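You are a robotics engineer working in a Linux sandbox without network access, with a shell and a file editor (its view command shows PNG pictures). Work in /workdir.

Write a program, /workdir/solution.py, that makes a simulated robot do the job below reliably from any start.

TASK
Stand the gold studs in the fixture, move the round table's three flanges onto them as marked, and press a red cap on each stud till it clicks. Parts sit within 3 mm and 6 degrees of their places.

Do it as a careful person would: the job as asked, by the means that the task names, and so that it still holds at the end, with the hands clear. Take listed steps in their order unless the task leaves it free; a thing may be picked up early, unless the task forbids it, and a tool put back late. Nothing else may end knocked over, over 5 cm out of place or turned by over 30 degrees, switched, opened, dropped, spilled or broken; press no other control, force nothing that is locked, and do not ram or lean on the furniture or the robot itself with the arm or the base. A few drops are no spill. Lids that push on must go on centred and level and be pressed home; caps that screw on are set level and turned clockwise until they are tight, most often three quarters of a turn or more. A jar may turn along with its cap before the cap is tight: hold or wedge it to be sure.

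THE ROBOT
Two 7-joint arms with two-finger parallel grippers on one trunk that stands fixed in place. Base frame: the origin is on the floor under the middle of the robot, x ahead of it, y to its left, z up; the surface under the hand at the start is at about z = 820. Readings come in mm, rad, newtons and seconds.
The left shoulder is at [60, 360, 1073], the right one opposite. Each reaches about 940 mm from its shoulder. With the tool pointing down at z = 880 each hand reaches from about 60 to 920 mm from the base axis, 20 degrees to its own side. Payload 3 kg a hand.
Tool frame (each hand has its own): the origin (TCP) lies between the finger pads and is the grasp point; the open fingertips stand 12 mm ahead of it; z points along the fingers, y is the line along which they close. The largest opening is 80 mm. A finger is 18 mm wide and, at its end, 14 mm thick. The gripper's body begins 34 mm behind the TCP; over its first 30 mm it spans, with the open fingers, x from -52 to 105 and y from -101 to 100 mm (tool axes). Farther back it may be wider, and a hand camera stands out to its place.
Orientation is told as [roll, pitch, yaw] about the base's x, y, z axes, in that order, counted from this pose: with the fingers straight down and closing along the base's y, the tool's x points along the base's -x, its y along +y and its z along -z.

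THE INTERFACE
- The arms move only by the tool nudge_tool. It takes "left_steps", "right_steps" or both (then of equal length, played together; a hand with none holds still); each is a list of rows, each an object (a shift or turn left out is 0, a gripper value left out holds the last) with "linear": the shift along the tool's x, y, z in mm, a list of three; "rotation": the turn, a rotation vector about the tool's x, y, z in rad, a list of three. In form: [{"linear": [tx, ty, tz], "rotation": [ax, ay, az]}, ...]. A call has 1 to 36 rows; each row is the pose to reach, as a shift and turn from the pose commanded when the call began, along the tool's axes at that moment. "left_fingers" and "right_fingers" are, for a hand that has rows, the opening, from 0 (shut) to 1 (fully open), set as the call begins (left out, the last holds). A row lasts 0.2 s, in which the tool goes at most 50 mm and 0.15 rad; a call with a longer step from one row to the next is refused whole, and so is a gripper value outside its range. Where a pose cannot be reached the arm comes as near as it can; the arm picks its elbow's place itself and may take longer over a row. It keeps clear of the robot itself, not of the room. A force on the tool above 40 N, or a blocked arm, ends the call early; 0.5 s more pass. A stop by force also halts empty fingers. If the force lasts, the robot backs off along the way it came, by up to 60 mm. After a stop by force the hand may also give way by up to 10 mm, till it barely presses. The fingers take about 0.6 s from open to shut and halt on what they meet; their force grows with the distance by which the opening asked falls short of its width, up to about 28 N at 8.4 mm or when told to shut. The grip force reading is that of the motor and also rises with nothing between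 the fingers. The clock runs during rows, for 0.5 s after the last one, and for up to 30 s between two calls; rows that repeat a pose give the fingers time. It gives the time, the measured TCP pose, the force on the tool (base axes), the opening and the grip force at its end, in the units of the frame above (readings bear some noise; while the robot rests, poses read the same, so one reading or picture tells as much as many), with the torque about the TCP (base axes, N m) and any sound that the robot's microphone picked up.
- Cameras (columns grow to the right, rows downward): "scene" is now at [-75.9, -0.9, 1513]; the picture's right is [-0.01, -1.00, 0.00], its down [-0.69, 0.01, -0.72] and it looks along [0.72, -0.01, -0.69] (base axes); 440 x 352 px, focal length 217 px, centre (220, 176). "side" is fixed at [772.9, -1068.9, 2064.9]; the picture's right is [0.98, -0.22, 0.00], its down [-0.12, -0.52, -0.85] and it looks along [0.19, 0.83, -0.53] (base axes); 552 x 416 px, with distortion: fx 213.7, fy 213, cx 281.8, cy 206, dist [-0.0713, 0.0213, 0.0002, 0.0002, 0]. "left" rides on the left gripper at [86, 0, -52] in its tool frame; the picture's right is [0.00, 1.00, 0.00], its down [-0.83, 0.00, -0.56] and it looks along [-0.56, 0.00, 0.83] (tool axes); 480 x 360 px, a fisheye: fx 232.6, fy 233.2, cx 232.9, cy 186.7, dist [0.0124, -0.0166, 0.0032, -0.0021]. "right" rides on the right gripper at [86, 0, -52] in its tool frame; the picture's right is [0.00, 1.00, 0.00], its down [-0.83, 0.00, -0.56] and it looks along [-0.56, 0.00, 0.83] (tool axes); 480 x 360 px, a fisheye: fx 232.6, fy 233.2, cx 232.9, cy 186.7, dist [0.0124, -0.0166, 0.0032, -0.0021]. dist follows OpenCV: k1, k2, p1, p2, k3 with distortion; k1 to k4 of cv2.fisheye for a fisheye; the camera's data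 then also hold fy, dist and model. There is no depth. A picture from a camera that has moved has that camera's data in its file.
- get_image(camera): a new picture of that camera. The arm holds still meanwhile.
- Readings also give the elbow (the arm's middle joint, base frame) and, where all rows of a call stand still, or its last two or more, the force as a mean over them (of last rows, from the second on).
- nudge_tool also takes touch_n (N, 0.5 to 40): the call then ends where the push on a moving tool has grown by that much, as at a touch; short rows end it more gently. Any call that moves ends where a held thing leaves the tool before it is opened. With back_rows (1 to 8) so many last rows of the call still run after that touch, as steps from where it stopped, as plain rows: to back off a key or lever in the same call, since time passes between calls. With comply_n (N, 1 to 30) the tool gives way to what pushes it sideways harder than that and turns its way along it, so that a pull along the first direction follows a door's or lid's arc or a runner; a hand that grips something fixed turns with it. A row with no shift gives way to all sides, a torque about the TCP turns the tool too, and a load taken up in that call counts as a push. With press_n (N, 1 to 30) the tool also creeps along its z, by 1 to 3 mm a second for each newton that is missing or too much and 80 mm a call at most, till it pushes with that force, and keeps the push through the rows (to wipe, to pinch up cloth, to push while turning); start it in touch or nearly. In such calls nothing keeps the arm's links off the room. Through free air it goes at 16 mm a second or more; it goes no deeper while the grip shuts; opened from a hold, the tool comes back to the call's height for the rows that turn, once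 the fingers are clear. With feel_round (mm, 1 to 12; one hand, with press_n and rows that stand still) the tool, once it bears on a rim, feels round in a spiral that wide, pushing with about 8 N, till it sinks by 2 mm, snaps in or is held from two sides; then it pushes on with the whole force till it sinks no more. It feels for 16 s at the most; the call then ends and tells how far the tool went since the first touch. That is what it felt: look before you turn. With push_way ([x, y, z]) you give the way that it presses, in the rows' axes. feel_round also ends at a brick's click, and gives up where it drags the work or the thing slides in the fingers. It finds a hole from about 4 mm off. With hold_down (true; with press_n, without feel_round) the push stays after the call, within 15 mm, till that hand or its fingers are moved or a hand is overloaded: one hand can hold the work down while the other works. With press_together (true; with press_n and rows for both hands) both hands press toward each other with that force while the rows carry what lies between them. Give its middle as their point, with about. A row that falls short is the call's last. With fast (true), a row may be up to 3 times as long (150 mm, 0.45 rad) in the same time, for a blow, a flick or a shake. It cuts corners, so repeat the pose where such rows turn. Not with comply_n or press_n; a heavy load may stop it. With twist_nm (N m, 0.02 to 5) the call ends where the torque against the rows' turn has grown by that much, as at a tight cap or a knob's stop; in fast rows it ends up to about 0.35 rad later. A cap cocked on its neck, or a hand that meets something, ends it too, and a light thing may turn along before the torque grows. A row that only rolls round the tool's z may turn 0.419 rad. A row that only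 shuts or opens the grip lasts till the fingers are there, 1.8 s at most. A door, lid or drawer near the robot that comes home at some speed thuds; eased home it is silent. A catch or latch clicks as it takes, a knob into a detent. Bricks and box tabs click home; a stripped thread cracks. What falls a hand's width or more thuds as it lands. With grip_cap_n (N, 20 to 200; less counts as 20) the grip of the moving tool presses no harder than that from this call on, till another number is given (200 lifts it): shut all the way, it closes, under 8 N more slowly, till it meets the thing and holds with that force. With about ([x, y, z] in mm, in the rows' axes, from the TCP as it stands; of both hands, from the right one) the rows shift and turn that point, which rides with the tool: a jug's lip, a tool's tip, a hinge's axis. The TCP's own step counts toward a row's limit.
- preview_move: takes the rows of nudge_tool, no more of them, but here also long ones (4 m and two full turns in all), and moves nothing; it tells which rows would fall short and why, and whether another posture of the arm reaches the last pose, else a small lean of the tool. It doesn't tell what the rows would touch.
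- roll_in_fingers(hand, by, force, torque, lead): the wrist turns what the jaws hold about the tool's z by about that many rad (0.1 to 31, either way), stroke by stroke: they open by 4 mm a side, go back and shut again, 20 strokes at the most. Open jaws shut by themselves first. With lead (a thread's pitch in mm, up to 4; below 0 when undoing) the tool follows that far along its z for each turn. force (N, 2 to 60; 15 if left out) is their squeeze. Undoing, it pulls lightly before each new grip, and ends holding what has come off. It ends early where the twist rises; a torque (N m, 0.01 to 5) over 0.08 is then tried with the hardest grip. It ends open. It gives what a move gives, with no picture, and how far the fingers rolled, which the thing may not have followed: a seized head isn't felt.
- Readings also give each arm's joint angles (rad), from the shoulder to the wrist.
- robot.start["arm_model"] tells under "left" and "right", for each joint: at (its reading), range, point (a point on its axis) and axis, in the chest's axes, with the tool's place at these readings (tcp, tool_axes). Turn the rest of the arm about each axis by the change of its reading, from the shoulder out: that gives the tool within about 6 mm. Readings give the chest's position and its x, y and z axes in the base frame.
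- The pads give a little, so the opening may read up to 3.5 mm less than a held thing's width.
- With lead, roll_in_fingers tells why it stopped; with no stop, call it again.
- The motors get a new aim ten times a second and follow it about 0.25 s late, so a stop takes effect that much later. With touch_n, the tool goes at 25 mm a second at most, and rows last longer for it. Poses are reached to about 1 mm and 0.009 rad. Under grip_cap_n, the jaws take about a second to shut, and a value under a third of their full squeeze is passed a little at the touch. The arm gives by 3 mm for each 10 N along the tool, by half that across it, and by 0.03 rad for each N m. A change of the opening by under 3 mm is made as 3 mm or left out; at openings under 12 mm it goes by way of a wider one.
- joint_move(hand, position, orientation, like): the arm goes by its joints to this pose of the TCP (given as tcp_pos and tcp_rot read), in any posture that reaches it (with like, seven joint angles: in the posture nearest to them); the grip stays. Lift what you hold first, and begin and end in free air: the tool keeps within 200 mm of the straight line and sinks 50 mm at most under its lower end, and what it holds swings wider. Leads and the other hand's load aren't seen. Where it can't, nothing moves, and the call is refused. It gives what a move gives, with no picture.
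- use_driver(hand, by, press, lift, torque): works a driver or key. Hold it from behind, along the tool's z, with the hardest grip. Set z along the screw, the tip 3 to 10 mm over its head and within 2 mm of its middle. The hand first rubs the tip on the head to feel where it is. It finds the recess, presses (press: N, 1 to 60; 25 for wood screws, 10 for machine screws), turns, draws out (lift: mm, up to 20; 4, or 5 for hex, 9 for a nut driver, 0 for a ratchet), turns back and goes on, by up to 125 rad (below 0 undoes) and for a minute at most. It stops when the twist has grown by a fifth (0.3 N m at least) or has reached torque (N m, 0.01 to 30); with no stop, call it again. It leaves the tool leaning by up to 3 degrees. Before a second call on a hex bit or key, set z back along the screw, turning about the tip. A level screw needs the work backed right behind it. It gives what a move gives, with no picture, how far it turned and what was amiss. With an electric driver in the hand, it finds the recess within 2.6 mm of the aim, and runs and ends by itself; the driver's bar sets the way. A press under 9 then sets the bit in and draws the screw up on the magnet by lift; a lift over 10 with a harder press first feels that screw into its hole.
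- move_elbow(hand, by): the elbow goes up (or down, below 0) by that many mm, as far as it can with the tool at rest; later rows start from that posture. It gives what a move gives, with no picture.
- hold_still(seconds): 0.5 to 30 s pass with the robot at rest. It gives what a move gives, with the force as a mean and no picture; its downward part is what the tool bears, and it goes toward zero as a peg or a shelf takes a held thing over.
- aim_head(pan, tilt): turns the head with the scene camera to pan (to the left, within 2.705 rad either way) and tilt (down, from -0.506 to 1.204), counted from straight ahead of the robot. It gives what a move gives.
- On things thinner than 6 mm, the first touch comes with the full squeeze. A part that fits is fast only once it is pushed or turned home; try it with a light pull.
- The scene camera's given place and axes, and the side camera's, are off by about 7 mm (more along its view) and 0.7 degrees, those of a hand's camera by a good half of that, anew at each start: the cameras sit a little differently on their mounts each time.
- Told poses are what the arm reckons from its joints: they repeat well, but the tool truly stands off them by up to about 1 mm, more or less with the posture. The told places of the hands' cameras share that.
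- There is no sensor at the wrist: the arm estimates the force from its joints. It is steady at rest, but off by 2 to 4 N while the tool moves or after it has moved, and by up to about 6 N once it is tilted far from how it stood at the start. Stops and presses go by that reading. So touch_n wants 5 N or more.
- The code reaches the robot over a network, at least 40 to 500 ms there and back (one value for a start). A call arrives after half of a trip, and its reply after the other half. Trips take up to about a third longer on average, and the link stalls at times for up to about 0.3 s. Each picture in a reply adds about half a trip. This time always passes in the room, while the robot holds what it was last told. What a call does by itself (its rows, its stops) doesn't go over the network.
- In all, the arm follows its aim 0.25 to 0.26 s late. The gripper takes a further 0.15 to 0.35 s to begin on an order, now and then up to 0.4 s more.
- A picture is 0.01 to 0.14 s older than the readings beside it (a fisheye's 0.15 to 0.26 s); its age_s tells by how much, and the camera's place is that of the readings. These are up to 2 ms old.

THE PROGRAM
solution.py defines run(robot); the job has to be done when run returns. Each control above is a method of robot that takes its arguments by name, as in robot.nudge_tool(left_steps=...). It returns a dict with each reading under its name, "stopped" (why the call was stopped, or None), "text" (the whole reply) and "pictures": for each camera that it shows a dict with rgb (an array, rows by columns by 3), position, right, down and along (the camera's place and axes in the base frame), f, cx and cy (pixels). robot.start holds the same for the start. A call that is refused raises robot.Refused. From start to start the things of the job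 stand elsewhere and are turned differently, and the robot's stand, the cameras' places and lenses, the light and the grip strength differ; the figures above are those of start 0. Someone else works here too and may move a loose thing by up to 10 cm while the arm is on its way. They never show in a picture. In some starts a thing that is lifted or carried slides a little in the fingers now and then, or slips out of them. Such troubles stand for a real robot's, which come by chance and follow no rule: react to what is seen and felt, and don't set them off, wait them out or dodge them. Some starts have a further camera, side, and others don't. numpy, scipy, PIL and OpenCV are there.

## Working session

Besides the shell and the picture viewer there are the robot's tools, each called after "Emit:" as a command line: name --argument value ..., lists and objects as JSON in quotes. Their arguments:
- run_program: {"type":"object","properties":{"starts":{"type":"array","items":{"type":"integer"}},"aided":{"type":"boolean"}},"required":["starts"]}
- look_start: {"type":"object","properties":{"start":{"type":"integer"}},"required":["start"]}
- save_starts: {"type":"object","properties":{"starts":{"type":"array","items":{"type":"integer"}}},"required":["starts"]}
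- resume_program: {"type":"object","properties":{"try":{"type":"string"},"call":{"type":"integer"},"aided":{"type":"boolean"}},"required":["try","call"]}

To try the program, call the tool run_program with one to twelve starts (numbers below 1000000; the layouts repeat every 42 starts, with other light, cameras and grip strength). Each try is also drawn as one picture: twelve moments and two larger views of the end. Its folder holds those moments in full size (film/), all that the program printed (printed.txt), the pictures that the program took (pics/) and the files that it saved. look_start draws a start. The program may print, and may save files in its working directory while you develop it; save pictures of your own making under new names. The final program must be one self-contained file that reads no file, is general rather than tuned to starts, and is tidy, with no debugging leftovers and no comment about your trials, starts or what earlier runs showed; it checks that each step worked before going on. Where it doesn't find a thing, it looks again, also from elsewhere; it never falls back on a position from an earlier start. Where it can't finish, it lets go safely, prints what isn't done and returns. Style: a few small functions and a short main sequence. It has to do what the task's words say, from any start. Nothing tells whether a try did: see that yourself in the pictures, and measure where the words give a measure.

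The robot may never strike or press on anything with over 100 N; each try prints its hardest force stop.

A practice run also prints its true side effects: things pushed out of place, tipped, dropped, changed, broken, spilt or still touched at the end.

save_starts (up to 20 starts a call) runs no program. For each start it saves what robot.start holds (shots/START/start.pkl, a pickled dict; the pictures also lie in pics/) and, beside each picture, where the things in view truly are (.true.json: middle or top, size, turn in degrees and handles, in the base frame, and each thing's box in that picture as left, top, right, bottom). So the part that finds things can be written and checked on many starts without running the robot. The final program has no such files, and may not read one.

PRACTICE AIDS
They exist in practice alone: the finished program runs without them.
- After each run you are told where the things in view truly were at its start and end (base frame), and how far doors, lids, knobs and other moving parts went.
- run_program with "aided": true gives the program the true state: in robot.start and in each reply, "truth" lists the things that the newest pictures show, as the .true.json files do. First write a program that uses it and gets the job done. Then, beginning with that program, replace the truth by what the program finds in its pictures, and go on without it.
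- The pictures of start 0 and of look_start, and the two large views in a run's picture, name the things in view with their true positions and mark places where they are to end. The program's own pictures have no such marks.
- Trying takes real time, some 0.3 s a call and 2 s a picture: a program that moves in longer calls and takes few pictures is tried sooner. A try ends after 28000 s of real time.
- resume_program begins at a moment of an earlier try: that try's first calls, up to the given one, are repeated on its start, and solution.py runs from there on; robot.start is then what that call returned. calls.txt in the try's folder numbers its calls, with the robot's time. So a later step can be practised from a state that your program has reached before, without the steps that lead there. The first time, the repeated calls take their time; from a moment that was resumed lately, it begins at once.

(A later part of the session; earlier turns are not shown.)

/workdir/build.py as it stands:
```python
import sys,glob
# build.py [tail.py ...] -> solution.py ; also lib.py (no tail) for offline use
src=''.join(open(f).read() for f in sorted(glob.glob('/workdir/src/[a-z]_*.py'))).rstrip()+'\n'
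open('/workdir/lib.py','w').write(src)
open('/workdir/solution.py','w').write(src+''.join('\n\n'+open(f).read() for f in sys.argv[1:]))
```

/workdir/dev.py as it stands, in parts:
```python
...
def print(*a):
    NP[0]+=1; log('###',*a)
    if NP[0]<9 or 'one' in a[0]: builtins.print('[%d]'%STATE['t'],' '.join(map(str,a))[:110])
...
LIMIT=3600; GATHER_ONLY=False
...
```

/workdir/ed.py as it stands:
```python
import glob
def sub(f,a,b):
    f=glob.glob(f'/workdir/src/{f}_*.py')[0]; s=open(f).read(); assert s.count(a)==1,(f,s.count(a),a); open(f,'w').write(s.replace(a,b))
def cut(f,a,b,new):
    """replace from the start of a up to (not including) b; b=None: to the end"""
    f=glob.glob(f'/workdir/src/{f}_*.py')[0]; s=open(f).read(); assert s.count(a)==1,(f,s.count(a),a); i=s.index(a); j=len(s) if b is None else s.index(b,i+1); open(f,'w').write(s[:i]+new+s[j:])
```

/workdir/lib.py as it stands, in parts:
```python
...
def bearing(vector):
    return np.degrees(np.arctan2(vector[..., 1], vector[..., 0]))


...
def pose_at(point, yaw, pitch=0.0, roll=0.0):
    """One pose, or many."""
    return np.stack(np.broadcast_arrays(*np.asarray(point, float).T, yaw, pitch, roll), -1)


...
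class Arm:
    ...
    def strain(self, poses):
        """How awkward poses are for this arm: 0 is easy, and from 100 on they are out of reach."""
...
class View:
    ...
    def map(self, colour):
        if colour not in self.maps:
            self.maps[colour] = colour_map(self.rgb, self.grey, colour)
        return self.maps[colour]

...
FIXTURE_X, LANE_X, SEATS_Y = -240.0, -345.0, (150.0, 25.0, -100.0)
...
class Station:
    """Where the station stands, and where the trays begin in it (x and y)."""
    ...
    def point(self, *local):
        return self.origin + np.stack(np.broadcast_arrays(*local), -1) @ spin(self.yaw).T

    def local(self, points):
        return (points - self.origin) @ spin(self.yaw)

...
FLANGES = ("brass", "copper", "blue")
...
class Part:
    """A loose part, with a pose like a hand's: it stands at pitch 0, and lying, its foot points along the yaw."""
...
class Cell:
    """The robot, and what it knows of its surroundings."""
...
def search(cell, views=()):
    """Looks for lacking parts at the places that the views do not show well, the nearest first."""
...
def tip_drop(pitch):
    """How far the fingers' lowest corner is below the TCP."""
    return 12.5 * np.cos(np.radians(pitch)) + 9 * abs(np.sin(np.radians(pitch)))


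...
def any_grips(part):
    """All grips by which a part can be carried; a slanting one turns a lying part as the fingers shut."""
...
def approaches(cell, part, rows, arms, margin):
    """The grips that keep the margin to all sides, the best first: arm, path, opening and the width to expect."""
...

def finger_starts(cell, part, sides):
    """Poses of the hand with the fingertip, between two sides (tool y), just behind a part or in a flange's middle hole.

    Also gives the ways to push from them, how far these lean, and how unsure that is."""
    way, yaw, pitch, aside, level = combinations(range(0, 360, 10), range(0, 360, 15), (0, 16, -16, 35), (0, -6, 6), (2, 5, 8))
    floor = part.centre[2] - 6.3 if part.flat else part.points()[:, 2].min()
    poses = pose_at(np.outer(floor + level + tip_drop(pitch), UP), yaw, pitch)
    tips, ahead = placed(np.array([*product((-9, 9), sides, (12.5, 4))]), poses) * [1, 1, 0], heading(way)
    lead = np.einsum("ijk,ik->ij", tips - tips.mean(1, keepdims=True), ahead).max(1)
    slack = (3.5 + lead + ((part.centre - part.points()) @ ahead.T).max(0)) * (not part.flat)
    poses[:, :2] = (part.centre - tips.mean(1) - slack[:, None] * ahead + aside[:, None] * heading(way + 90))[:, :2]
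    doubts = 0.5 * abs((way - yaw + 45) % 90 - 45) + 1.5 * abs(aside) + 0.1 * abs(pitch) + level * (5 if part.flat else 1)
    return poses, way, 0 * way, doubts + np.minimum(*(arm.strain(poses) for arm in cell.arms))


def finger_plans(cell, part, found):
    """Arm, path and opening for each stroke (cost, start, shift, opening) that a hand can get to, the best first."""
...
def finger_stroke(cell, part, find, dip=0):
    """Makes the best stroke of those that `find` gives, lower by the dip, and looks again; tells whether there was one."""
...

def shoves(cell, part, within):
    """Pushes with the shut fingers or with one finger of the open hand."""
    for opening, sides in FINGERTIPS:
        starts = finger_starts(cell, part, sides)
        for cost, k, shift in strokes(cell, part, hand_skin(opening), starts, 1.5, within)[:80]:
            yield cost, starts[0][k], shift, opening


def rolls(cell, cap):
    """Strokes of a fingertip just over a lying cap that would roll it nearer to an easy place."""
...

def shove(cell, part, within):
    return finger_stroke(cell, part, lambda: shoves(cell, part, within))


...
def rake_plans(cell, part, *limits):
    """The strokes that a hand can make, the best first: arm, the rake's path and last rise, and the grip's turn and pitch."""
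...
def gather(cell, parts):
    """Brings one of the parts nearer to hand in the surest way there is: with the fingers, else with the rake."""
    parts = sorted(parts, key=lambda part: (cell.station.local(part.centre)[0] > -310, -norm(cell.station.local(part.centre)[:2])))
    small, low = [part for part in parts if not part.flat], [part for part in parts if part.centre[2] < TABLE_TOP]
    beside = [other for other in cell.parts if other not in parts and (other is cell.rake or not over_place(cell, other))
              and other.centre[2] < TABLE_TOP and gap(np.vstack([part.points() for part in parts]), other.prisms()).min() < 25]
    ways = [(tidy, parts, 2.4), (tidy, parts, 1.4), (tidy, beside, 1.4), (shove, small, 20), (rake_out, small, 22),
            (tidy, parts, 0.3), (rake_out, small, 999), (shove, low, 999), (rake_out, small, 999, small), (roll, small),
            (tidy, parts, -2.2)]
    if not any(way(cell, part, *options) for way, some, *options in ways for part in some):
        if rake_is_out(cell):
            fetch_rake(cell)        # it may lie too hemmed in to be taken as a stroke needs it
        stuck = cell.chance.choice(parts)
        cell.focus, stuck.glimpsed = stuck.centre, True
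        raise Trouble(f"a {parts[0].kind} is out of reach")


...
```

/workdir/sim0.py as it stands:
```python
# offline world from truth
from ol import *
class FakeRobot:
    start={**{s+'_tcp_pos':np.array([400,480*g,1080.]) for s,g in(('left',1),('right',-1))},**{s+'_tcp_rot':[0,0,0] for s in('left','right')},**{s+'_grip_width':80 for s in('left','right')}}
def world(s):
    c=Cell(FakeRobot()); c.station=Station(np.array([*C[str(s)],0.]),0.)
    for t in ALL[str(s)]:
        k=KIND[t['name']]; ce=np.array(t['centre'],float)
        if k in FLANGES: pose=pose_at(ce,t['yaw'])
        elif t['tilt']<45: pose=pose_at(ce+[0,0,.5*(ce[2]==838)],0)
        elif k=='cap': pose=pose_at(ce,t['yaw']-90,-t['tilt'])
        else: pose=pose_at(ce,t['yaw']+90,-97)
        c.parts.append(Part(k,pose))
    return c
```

```bash
cd /workdir && export OPENBLAS_NUM_THREADS=1 && cat > t_wedge.py <<'EOF'
from ol import *
import lib, sys
from sim0 import FakeRobot
CASES=[((-87.5,-211.8,827),16,-90,(765,275)),((-91.9,-198.7,827),299,-90,(815,375)),((-83.6,-229.2,830.5),87,-77,(815,375)),((-93,-224,827),79,-90,(815,125)),((-91.5,-197.5,827),35,-90,(815,125)),
 ((-90,-254,827),-4,-90,(715,275)),((-86,-212,830),287,-74,(765,275)),((-196,-175,830),32,-90,(765,275)),((-186,-172,827),118,-90,(765,275)),((-180,-156,827),104,-90,(765,275)),((-128,-134,827),87,-90,(765,275))]
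def edge(start,shift):
    p=np.radians(start[4]); lev=start[2]-tip_drop(start[4])-820
    return lev,lev+9*abs(np.sin(p))-9*np.sin(p)*np.clip(2*np.cos(np.radians(bearing(shift)-start[3])),-1,1)
for pos,yaw,pitch,o in CASES:
    c=Cell(FakeRobot()); c.station=Station(np.array([*o,0.]),0); c.seats=dict(zip(FLANGES,SEATS_Y))
    cap=Part('cap',pose_at(c.station.point(*pos),yaw,pitch)); c.parts=[cap]
    print('CAP',pos,yaw,'tidy',[m for m in (2.4,1.4,0.3,-2.2) if any(approaches(c,cap,any_grips(cap),c.arms,m))],'rake',[w for w in (22,999) if any(rake_plans(c,cap,w))],'roll',any(finger_plans(c,cap,rolls(c,cap))))
    for w in (20,999):
        found=list(shoves(c,cap,w)); n=0; shown=0
        for arm,path,op in islice(finger_plans(c,cap,found),200):
            lev,e=edge(path[-2],(path[-1]-path[-2])[:3])
            if n==0 or (e<10.5 and shown<2):
                print('   ',w,n,arm.side,np.r_[c.station.local(path[-2][:3]),path[-2][3:5]].round(),'way %d len %d open %d level %.1f edge %.1f'%(bearing(path[-1]-path[-2]),norm((path[-1]-path[-2])[:3]),op,lev,e)); shown+=e<10.5
            n+=1
            if shown>=2: break
        if shown: break
EOF
time python t_wedge.py
```

```text
CAP (-87.5, -211.8, 827) 16 tidy [-2.2] rake [22, 999] roll True
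    20 0 right [ -40. -237.  842.   90.  -16.] way 90 len 32 open 80 level 8.0 edge 13.0
    999 0 right [ -40. -237.  842.   90.  -16.] way 90 len 32 open 80 level 8.0 edge 13.0
    999 118 right [ -43. -201.  842.   75.  -16.] way -90 len 20 open 80 level 8.0 edge 8.0
    999 119 left [ -43. -201.  842.   75.  -16.] way -90 len 20 open 80 level 8.0 edge 8.0
CAP (-91.9, -198.7, 827) 299 tidy [-2.2] rake [22, 999] roll True
    20 0 left [ -45. -228.  842.  -90.   16.] way 90 len 20 open 80 level 8.0 edge 13.0
    999 0 left [ -45. -228.  842.  -90.   16.] way 90 len 20 open 80 level 8.0 edge 13.0
    999 11 left [ -59. -260.  842. -150.   16.] way 120 len 12 open 80 level 8.0 edge 10.5
    999 12 right [ -59. -260.  842.  210.   16.] way 120 len 12 open 80 level 8.0 edge 10.5
CAP (-83.6, -229.2, 830.5) 87 tidy [0.3, -2.2] rake [22, 999] roll True
    20 0 left [ -62. -299.  841. -150.   16.] way 90 len 40 open 80 level 6.3 edge 11.3
    999 0 left [ -62. -299.  841. -150.   16.] way 90 len 40 open 80 level 6.3 edge 11.3
    999 4 left [-139. -185.  842. -120.    0.] way -40 len 7 open 80 level 9.3 edge 9.3
CAP (-93, -224, 827) 79 tidy [] rake [22, 999] roll True
    20 0 right [ -46. -253.  842.   90.  -16.] way 90 len 48 open 80 level 8.0 edge 13.0
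    999 0 right [ -46. -253.  842.   90.  -16.] way 90 len 48 open 80 level 8.0 edge 13.0
CAP (-91.5, -197.5, 827) 35 tidy [1.4, 0.3, -2.2] rake [22, 999] roll True
    20 0 right [ -44. -225.  842.   90.  -16.] way 90 len 20 open 80 level 8.0 edge 13.0
    20 32 right [ -36. -237.  839.   75.  -16.] way 100 len 16 open 80 level 5.0 edge 10.0
    20 34 left [-111. -181.  839. -135.   16.] way 120 len 24 open 80 level 5.0 edge 8.8
CAP (-90, -254, 827) -4 tidy [-2.2] rake [999] roll True
    20 0 left [ -80. -276.  840.   15.    0.] way -69 len 56 open 80 level 8.0 edge 8.0
    20 1 right [ -80. -276.  840.   15.    0.] way -69 len 56 open 80 level 8.0 edge 8.0
CAP (-86, -212, 830) 287 tidy [0.3, -2.2] rake [22, 999] roll True
    20 0 right [ -39. -241.  840.   90.  -16.] way 90 len 32 open 80 level 5.3 edge 10.3
    20 1 right [ -39. -241.  840.   90.  -16.] way 90 len 40 open 80 level 5.3 edge 10.3
CAP (-196, -175, 830) 32 tidy [-2.2] rake [] roll True
    999 0 left [-267. -175.  838.  -90.    0.] way 0 len 48 open 80 level 5.0 edge 5.0
    999 1 right [-267. -175.  838.   90.    0.] way 0 len 48 open 80 level 5.0 edge 5.0
CAP (-186, -172, 827) 118 tidy [-2.2] rake [] roll True
    999 0 left [-255. -172.  838.  -90.    0.] way 0 len 32 open 80 level 5.0 edge 5.0
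    999 1 right [-255. -172.  838.   90.    0.] way 0 len 32 open 80 level 5.0 edge 5.0
CAP (-180, -156, 827) 104 tidy [0.3, -2.2] rake [] roll True
    20 0 left [-248. -170.  842.  -90.   16.] way 29 len 28 open 80 level 8.0 edge 13.0
    20 2 left [-249. -156.  840. -105.    0.] way 40 len 23 open 80 level 8.0 edge 8.0
    20 3 right [-249. -156.  840.   75.    0.] way 40 len 23 open 80 level 8.0 edge 8.0
CAP (-128, -134, 827) 87 tidy [-2.2] rake [22, 999] roll False
    20 0 left [-147. -121.  843. -135.   35.] way 149 len 19 open 80 level 8.0 edge 10.5
    20 1 right [-147. -121.  843.  225.   35.] way 149 len 19 open 80 level 8.0 edge 10.5
real	1m1.388s
user	0m59.905s
sys	0m0.825s
```

```bash
cd /workdir && export OPENBLAS_NUM_THREADS=1 && python - <<'EOF'
from ed import *
sub('j','''def finger_starts(cell, part, sides):
    """Poses of the hand with the fingertip, between two sides (tool y), just behind a part or in a flange's middle hole.

    Also gives the ways to push from them, how far these lean, and how unsure that is."""''','''def finger_starts(cell, part, sides, highest):
    """Poses of the hand with the fingertip, between two sides (tool y), just behind a part or in a flange's middle hole.

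    Also gives the ways to push from them, how far these lean, and how unsure that is. The tip's leading edge keeps
    under the highest level: higher up, it would ride onto a lying part and shoot it away."""''')
sub('j','''    doubts = 0.5 * abs((way - yaw + 45) % 90 - 45) + 1.5 * abs(aside) + 0.1 * abs(pitch) + level * (5 if part.flat else 1)
    return poses, way, 0 * way, doubts + np.minimum(*(arm.strain(poses) for arm in cell.arms))
''','''    tilt = 9 * np.sin(np.radians(pitch))
    edge = (level + abs(tilt) - tilt * np.clip(2 * np.cos(np.radians(way - yaw)), -1, 1)) * part.lying
    doubts = 0.5 * abs((way - yaw + 45) % 90 - 45) + 1.5 * abs(aside) + 0.1 * abs(pitch) + level * (5 if part.flat else 1)
    doubts += 8 * np.maximum(edge - 9, 0) + np.minimum(*(arm.strain(poses) for arm in cell.arms))
    return [values[edge < highest] for values in (poses, way, 0 * way, doubts)]
''')
sub('j','def shoves(cell, part, within):','def shoves(cell, part, within, highest):')
sub('j','starts = finger_starts(cell, part, sides)','starts = finger_starts(cell, part, sides, highest)')
sub('j','''def shove(cell, part, within):
    return finger_stroke(cell, part, lambda: shoves(cell, part, within))''','''def shove(cell, part, *limits):
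    return finger_stroke(cell, part, lambda: shoves(cell, part, *limits))''')
sub('k','''(shove, small, 20), (rake_out, small, 22),
            (tidy, parts, 0.3), (rake_out, small, 999), (shove, low, 999), (rake_out''','''(shove, small, 20, 9.9), (rake_out, small, 22),
            (tidy, parts, 0.3), (rake_out, small, 999), (shove, low, 999, 99), (rake_out''')
EOF
python build.py && cat > t_wedge2.py <<'EOF'
from ol import *
import lib, sys
from sim0 import FakeRobot
CASES=[((-87.5,-211.8,827),16,-90,(765,275)),((-91.9,-198.7,827),299,-90,(815,375)),((-83.6,-229.2,830.5),87,-77,(815,375)),((-93,-224,827),79,-90,(815,125)),((-91.5,-197.5,827),35,-90,(815,125)),
 ((-86,-212,830),287,-74,(765,275)),((-180,-156,827),104,-90,(765,275)),((-128,-134,827),87,-90,(765,275))]
for pos,yaw,pitch,o in CASES:
    c=Cell(FakeRobot()); c.station=Station(np.array([*o,0.]),0); c.seats=dict(zip(FLANGES,SEATS_Y))
    cap=Part('cap',pose_at(c.station.point(*pos),yaw,pitch)); c.parts=[cap]
    print('CAP',pos,yaw)
    for arm,path,op in islice(finger_plans(c,cap,list(shoves(c,cap,20,9.9))),1):
        print('   shove',arm.side,np.r_[c.station.local(path[-2][:3]),path[-2][3:5]].round(),'way %d len %d open %d'%(bearing(path[-1]-path[-2]),norm((path[-1]-path[-2])[:3]),op))
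    for arm,path,rise,turn,pitch in islice(rake_plans(c,cap,22),3):
        print('   rake',arm.side,*[np.r_[c.station.local(p[:3]),p[3]].round() for p in path[1:]],rise,turn,pitch)
EOF
time python t_wedge2.py; cat t_fine.py | head -40; cat t_gather.py
```

```text
CAP (-87.5, -211.8, 827) 16
   rake right [ -64. -279.  842.  120.] [ -64. -279.  842.  120.] [ -64. -279.  828.  120.] [ -64. -247.  828.  120.] 0.0 90 0
   rake right [ -64. -279.  842.  120.] [ -64. -279.  842.  120.] [ -64. -279.  828.  120.] [ -64. -247.  828.  120.] 0.0 150 0
   rake left [ -64. -279.  842.  120.] [ -64. -279.  842.  120.] [ -64. -279.  828.  120.] [ -64. -247.  828.  120.] 0.0 -105 18
CAP (-91.9, -198.7, 827) 299
   rake left [ -39. -236.  842.  171.] [ -39. -236.  842.  171.] [ -39. -236.  828.  171.] [ -44. -221.  828.  171.] 0.0 -105 18
   rake left [ -39. -236.  842.  171.] [ -39. -236.  842.  171.] [ -39. -236.  828.  171.] [ -44. -221.  828.  171.] 0.0 -60 0
   rake left [ -39. -236.  842.  171.] [ -39. -236.  842.  171.] [ -39. -236.  828.  171.] [ -44. -221.  828.  171.] 0.0 -75 0
CAP (-83.6, -229.2, 830.5) 87
   rake left [ -73. -303.  842.  110.] [ -73. -303.  842.  110.] [ -73. -303.  828.  110.] [ -65. -256.  828.  110.] 0.0 -75 18
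   rake left [ -73. -303.  842.  110.] [ -73. -303.  842.  110.] [ -73. -303.  828.  110.] [ -65. -256.  828.  110.] 0.0 -90 18
   rake left [ -73. -303.  842.  110.] [ -73. -303.  842.  110.] [ -73. -303.  828.  110.] [ -65. -256.  828.  110.] 0.0 -60 18
CAP (-93, -224, 827) 79
   rake right [ -70. -294.  842.  120.] [ -70. -294.  842.  120.] [ -70. -294.  828.  120.] [ -70. -246.  828.  120.] 0.0 90 0
   rake right [ -70. -294.  842.  120.] [ -70. -294.  842.  120.] [ -70. -294.  828.  120.] [ -70. -246.  828.  120.] 0.0 105 0
   rake right [ -70. -294.  842.  120.] [ -70. -294.  842.  120.] [ -70. -294.  828.  120.] [ -70. -246.  828.  120.] 0.0 120 0
CAP (-91.5, -197.5, 827) 35
   shove left [-111. -181.  839. -135.   16.] way 120 len 24 open 80
   rake right [ -46. -241.  842.  161.] [ -46. -241.  842.  161.] [ -46. -241.  828.  161.] [ -50. -222.  828.  161.] 0.0 -45 0
   rake right [ -46. -241.  842.  161.] [ -46. -241.  842.  161.] [ -46. -241.  828.  161.] [ -50. -222.  828.  161.] 0.0 90 0
   rake right [ -46. -241.  842.  161.] [ -46. -241.  842.  161.] [ -46. -241.  828.  161.] [ -50. -222.  828.  161.] 0.0 105 0
CAP (-86, -212, 830) 287
   rake right [ -63. -283.  842.  120.] [ -63. -283.  842.  120.] [ -63. -283.  828.  120.] [ -63. -251.  828.  120.] 0.0 75 0
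   rake right [ -63. -283.  842.  120.] [ -63. -283.  842.  120.] [ -63. -283.  828.  120.] [ -63. -251.  828.  120.] 0.0 30 0
   rake right [ -63. -283.  842.  120.] [ -63. -283.  842.  120.] [ -63. -283.  828.  120.] [ -63. -251.  828.  120.] 0.0 90 0
CAP (-180, -156, 827) 104
   shove left [-249. -156.  840. -105.    0.] way 40 len 23 open 80
CAP (-128, -134, 827) 87
   rake left [-226. -135.  842.  350.] [-131. -135.  842.  350.] [-131. -135.  828.  350.] [-153. -143.  828.  350.] 13.0 -135 0
   rake right [-226. -135.  842.  350.] [-131. -135.  842.  350.] [-131. -135.  828.  350.] [-153. -143.  828.  350.] 13.0 -135 0
   rake left [-226. -135.  842.  350.] [-131. -135.  842.  350.] [-131. -135.  828.  350.] [-153. -143.  828.  350.] 13.0 45 0
from sim0 import *
import sys,re
hard=[]
for l in open('/tmp/g0').readlines()+open('/tmp/g1').readlines():
    s=int(l.split()[0])
    for m in re.finditer(r'(\w+) \((-?\d+),(-?\d+),\d+\) r(\d+)',l):
        if int(m[4])>=178: hard.append((s,int(m[2]),int(m[3])))
hard.sort()
rng=np.random.default_rng(0)
def best(c,p,n=3000):
    pr=np.vstack([c.obstacles(*c.all('stud','cap'))[1:]])
    # yaw,pitch,depth,slide
    lo=np.array([0,-35,3,-9]);hi=np.array([360,55,5.7,9])
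    if not p.lying: lo[2],hi[2]=-9,12
    X=rng.uniform(lo,hi,(n,4))
    def ev(X):
        yaw,pitch,depth,slide=X.T
        P=pose_at(p.centre-heading(yaw)*slide[:,None]+UP*(tip_drop(pitch)-depth)[:,None],yaw,pitch)
        w=2*abs((p.points()-p.centre)@heading(yaw+90).T).max(0) if p.lying else np.full(len(X),10)
        line=(heading(yaw)*8 if p.lying else UP*12+0*heading(yaw))[:,None]*np.linspace(-1,1,25)[:,None]
        x,_,z=np.moveaxis((p.centre+line-P[:,None,:3])@tool_axes(P),-1,0)
        held=np.mean((abs(x)<8.5)&(z>-7)&(z<11),1)*(16 if p.lying else 24)
        sk=np.tile(hand_skin(7),(len(X),1,1)); n=len(FINGER); sk[:,:n,1]+=w[:,None]/2; sk[:,n:2*n,1]-=w[:,None]/2
        low=pr[:,7]<829
        pts=placed(sk,P)
        return np.where(held>5,np.minimum(gap(pts,pr[~low],12).min(1),gap(pts,pr[low],12).min(1)+1.5),-50)
    f=ev(X)
    for it in range(6):
        o=np.argsort(-f)[:30]; Y=np.clip(np.repeat(X[o],12,0)+rng.normal(0,1,(360,4))*[5,4,1,2]*.75**it,lo,hi)
        X=np.vstack([X[o],Y]); f=np.r_[f[o],ev(Y)]
    k=f.argmax(); return f[k],X[k]
if __name__=='__main__':
  for s,x,y in hard[int(sys.argv[1])::2]:
    c=world(s); p=min(c.parts,key=lambda p:norm(c.station.local(p.centre)[:2]-[x,y]))
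    f,X=best(c,p); print(s,p.kind,'L' if p.lying else 'S',(x,y),'r%d'%np.hypot(x,y),'room %.1f'%f,X.round(),'slant %d'%((X[0]-p.pose[3]+90)%180-90),flush=True)
GATHER_ONLY=True; LIMIT=1300
_at=at_hand
def at_hand(cell,part): return cell.station.local(part.centre)[1]<-335 or cell.station.local(part.centre)[0]<-300 or _at(cell,part)
real	0m17.355s
user	0m17.136s
sys	0m0.192s
```

```bash
cd /workdir && export OPENBLAS_NUM_THREADS=1 && cat > t_roll2.py <<'EOF'
import glob,re,numpy as np
def nums(s): return np.array([float(x) for x in s.split()])
for f in sorted(glob.glob('runs/0[34]*/log.txt')):
    if int(f[5:8])<34: continue
    L=open(f).read().split('\n'); how='?'
    for i,l in enumerate(L):
        m=re.match(r'\[[^]]*\] *(shove|roll|rake_out) ',l)
        if m: how=m.group(1)
        m=re.search(r'find_again +(cap|stud)\[([^]]*)\] \[([^]]*)\] \[([^]]*)\]',l)
        if not m or how!='shove': continue
        kind=m.group(1); p,a,b=map(nums,m.groups()[1:])
        if abs(abs(p[4])-90)>40: continue
        sh=(b-a)[:2]; way=np.degrees(np.arctan2(sh[1],sh[0])); pr=np.radians(a[4])
        lev=a[2]-12.5*np.cos(pr)-9*abs(np.sin(pr))-820; e=lev+9*abs(np.sin(pr))-9*np.sin(pr)*np.clip(2*np.cos(np.radians(way-a[3])),-1,1)
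        found=None
        for l2 in L[i+1:i+40]:
            if 'review' in l2 and "'%s'"%kind not in l2:
                cs=[nums(x) for x in re.findall(kind+r'\[([^]]*)\]',l2)]
                if cs: found=min(cs,key=lambda c:np.hypot(*(c[:2]-p[:2]-sh)))
                break
        s=int(f.split('start')[1].split('/')[0])
        print('L%d'%(s%42),kind,p[:4].round().astype(int),'edge %.0f len %d'%(e,np.hypot(*sh)),'moved',None if found is None else round(np.hypot(*(found[:2]-p[:2]))))
EOF
python t_roll2.py | sort | awk '{printf "%s | ", $0}'
```

```text
L10 stud [-187 -158  827  179] edge 7 len 31 moved 25 | L12 cap [ -89 -254  827   -8] edge 8 len 55 moved 44 | L12 cap [ -90 -254  827   -8] edge 8 len 55 moved 40 | L14 stud [ -89 -266  827  101] edge 8 len 39 moved 33 | L14 stud [ -90 -267  827  100] edge 8 len 40 moved 33 | L16 cap [ -91 -197  827   35] edge 9 len 24 moved 1 | L16 cap [ -91 -198  827  217] edge 9 len 24 moved 1 | L16 cap [ -92 -198  827   35] edge 9 len 27 moved 0 | L16 cap [ -92 -198  827  218] edge 13 len 16 moved 5 | L16 cap [ -92 -201  827   43] edge 13 len 16 moved 3 | L16 cap [ -93 -198  827   36] edge 13 len 11 moved None | L16 cap [ -93 -224  828   79] edge 14 len 40 moved 23 | L16 cap [ -94 -223  827   79] edge 13 len 39 moved 30 | L17 stud [ -94 -215  827  275] edge 13 len 40 moved 36 | L18 stud [ -93 -212  827  273] edge 13 len 28 moved 18 | L18 stud [ -93 -212  827  273] edge 13 len 28 moved 18 | L18 stud [ -94 -212  827  274] edge 13 len 28 moved 18 | L19 cap [-128 -134  827   85] edge 10 len 20 moved 17 | L19 cap [-128 -134  827   87] edge 10 len 19 moved 13 | L19 cap [-128 -134  827  267] edge 10 len 20 moved 16 | L19 cap [-131 -128  827   83] edge 10 len 28 moved 13 | L19 cap [-133 -125  827   82] edge 13 len 28 moved 3 | L19 cap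 [-138 -125  827   77] edge 13 len 16 moved 5 | L2 cap [ -83 -230  831   88] edge 12 len 40 moved 32 | L2 cap [ -84 -229  830   87] edge 12 len 40 moved 34 | L2 cap [ -93 -200  827  117] edge 13 len 24 moved 18 | L22 cap [ -93 -248  827    7] edge 8 len 64 moved 73 | L24 stud [ -92 -215  827  274] edge 12 len 40 moved 35 | L24 stud [ -93 -216  827  273] edge 13 len 40 moved 34 | L25 stud [-100 -215  827  276] edge 13 len 40 moved 35 | L25 stud [-100 -216  827  276] edge 13 len 40 moved 34 | L31 cap [ -86 -212  830  287] edge 13 len 32 moved 20 | L33 cap [-180 -156  827  104] edge 13 len 24 moved 10 | L33 cap [-186 -172  827  118] edge 5 len 32 moved 25 | L38 cap [ -86 -211  830   16] edge 14 len 28 moved None | L38 cap [ -88 -209  827   22] edge 13 len 24 moved None | L38 cap [ -88 -210  827   19] edge 13 len 24 moved None | L38 cap [ -88 -212  827   16] edge 13 len 28 moved None | L38 cap [ -88 -213  827   16] edge 13 len 32 moved None | L38 cap [ -91 -200  827   22] edge 13 len 15 moved 10 | 
```

```bash
cd /workdir && export OPENBLAS_NUM_THREADS=1 && python - <<'EOF'
from ed import *
sub('j','''-1, 1)) * part.lying
''','''-1, 1)) * (part.kind == "cap" and part.lying)
''')
sub('j','ride onto a lying part and','ride onto a lying cap and')
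EOF
cat > t_gather2.py <<'EOF'
GATHER_ONLY=True; LIMIT=1100
_at=at_hand
def at_hand(cell,part):
    x,y,z=cell.station.local(part.centre)
    if part.kind=='cap' and -200<x<-60 and -260<y<-120: return False
    if part.kind=='cap' and np.hypot(x,y)<260 and x>-200 and y<-100: return False
    return True if not (x>-200 and -300<y<-100) else _at(cell,part)
def return_rake(cell):
    print('gather done'); raise SystemError
EOF
python build.py dev.py t_gather2.py && python -m py_compile solution.py && python -c "
print([(s,s%42) for s in (459566,506,548,542,584,626,520,562,535,577,523,537)])"
```

```text
[(459566, 2), (506, 2), (548, 2), (542, 38), (584, 38), (626, 38), (520, 16), (562, 16), (535, 31), (577, 31), (523, 19), (537, 33)]
```

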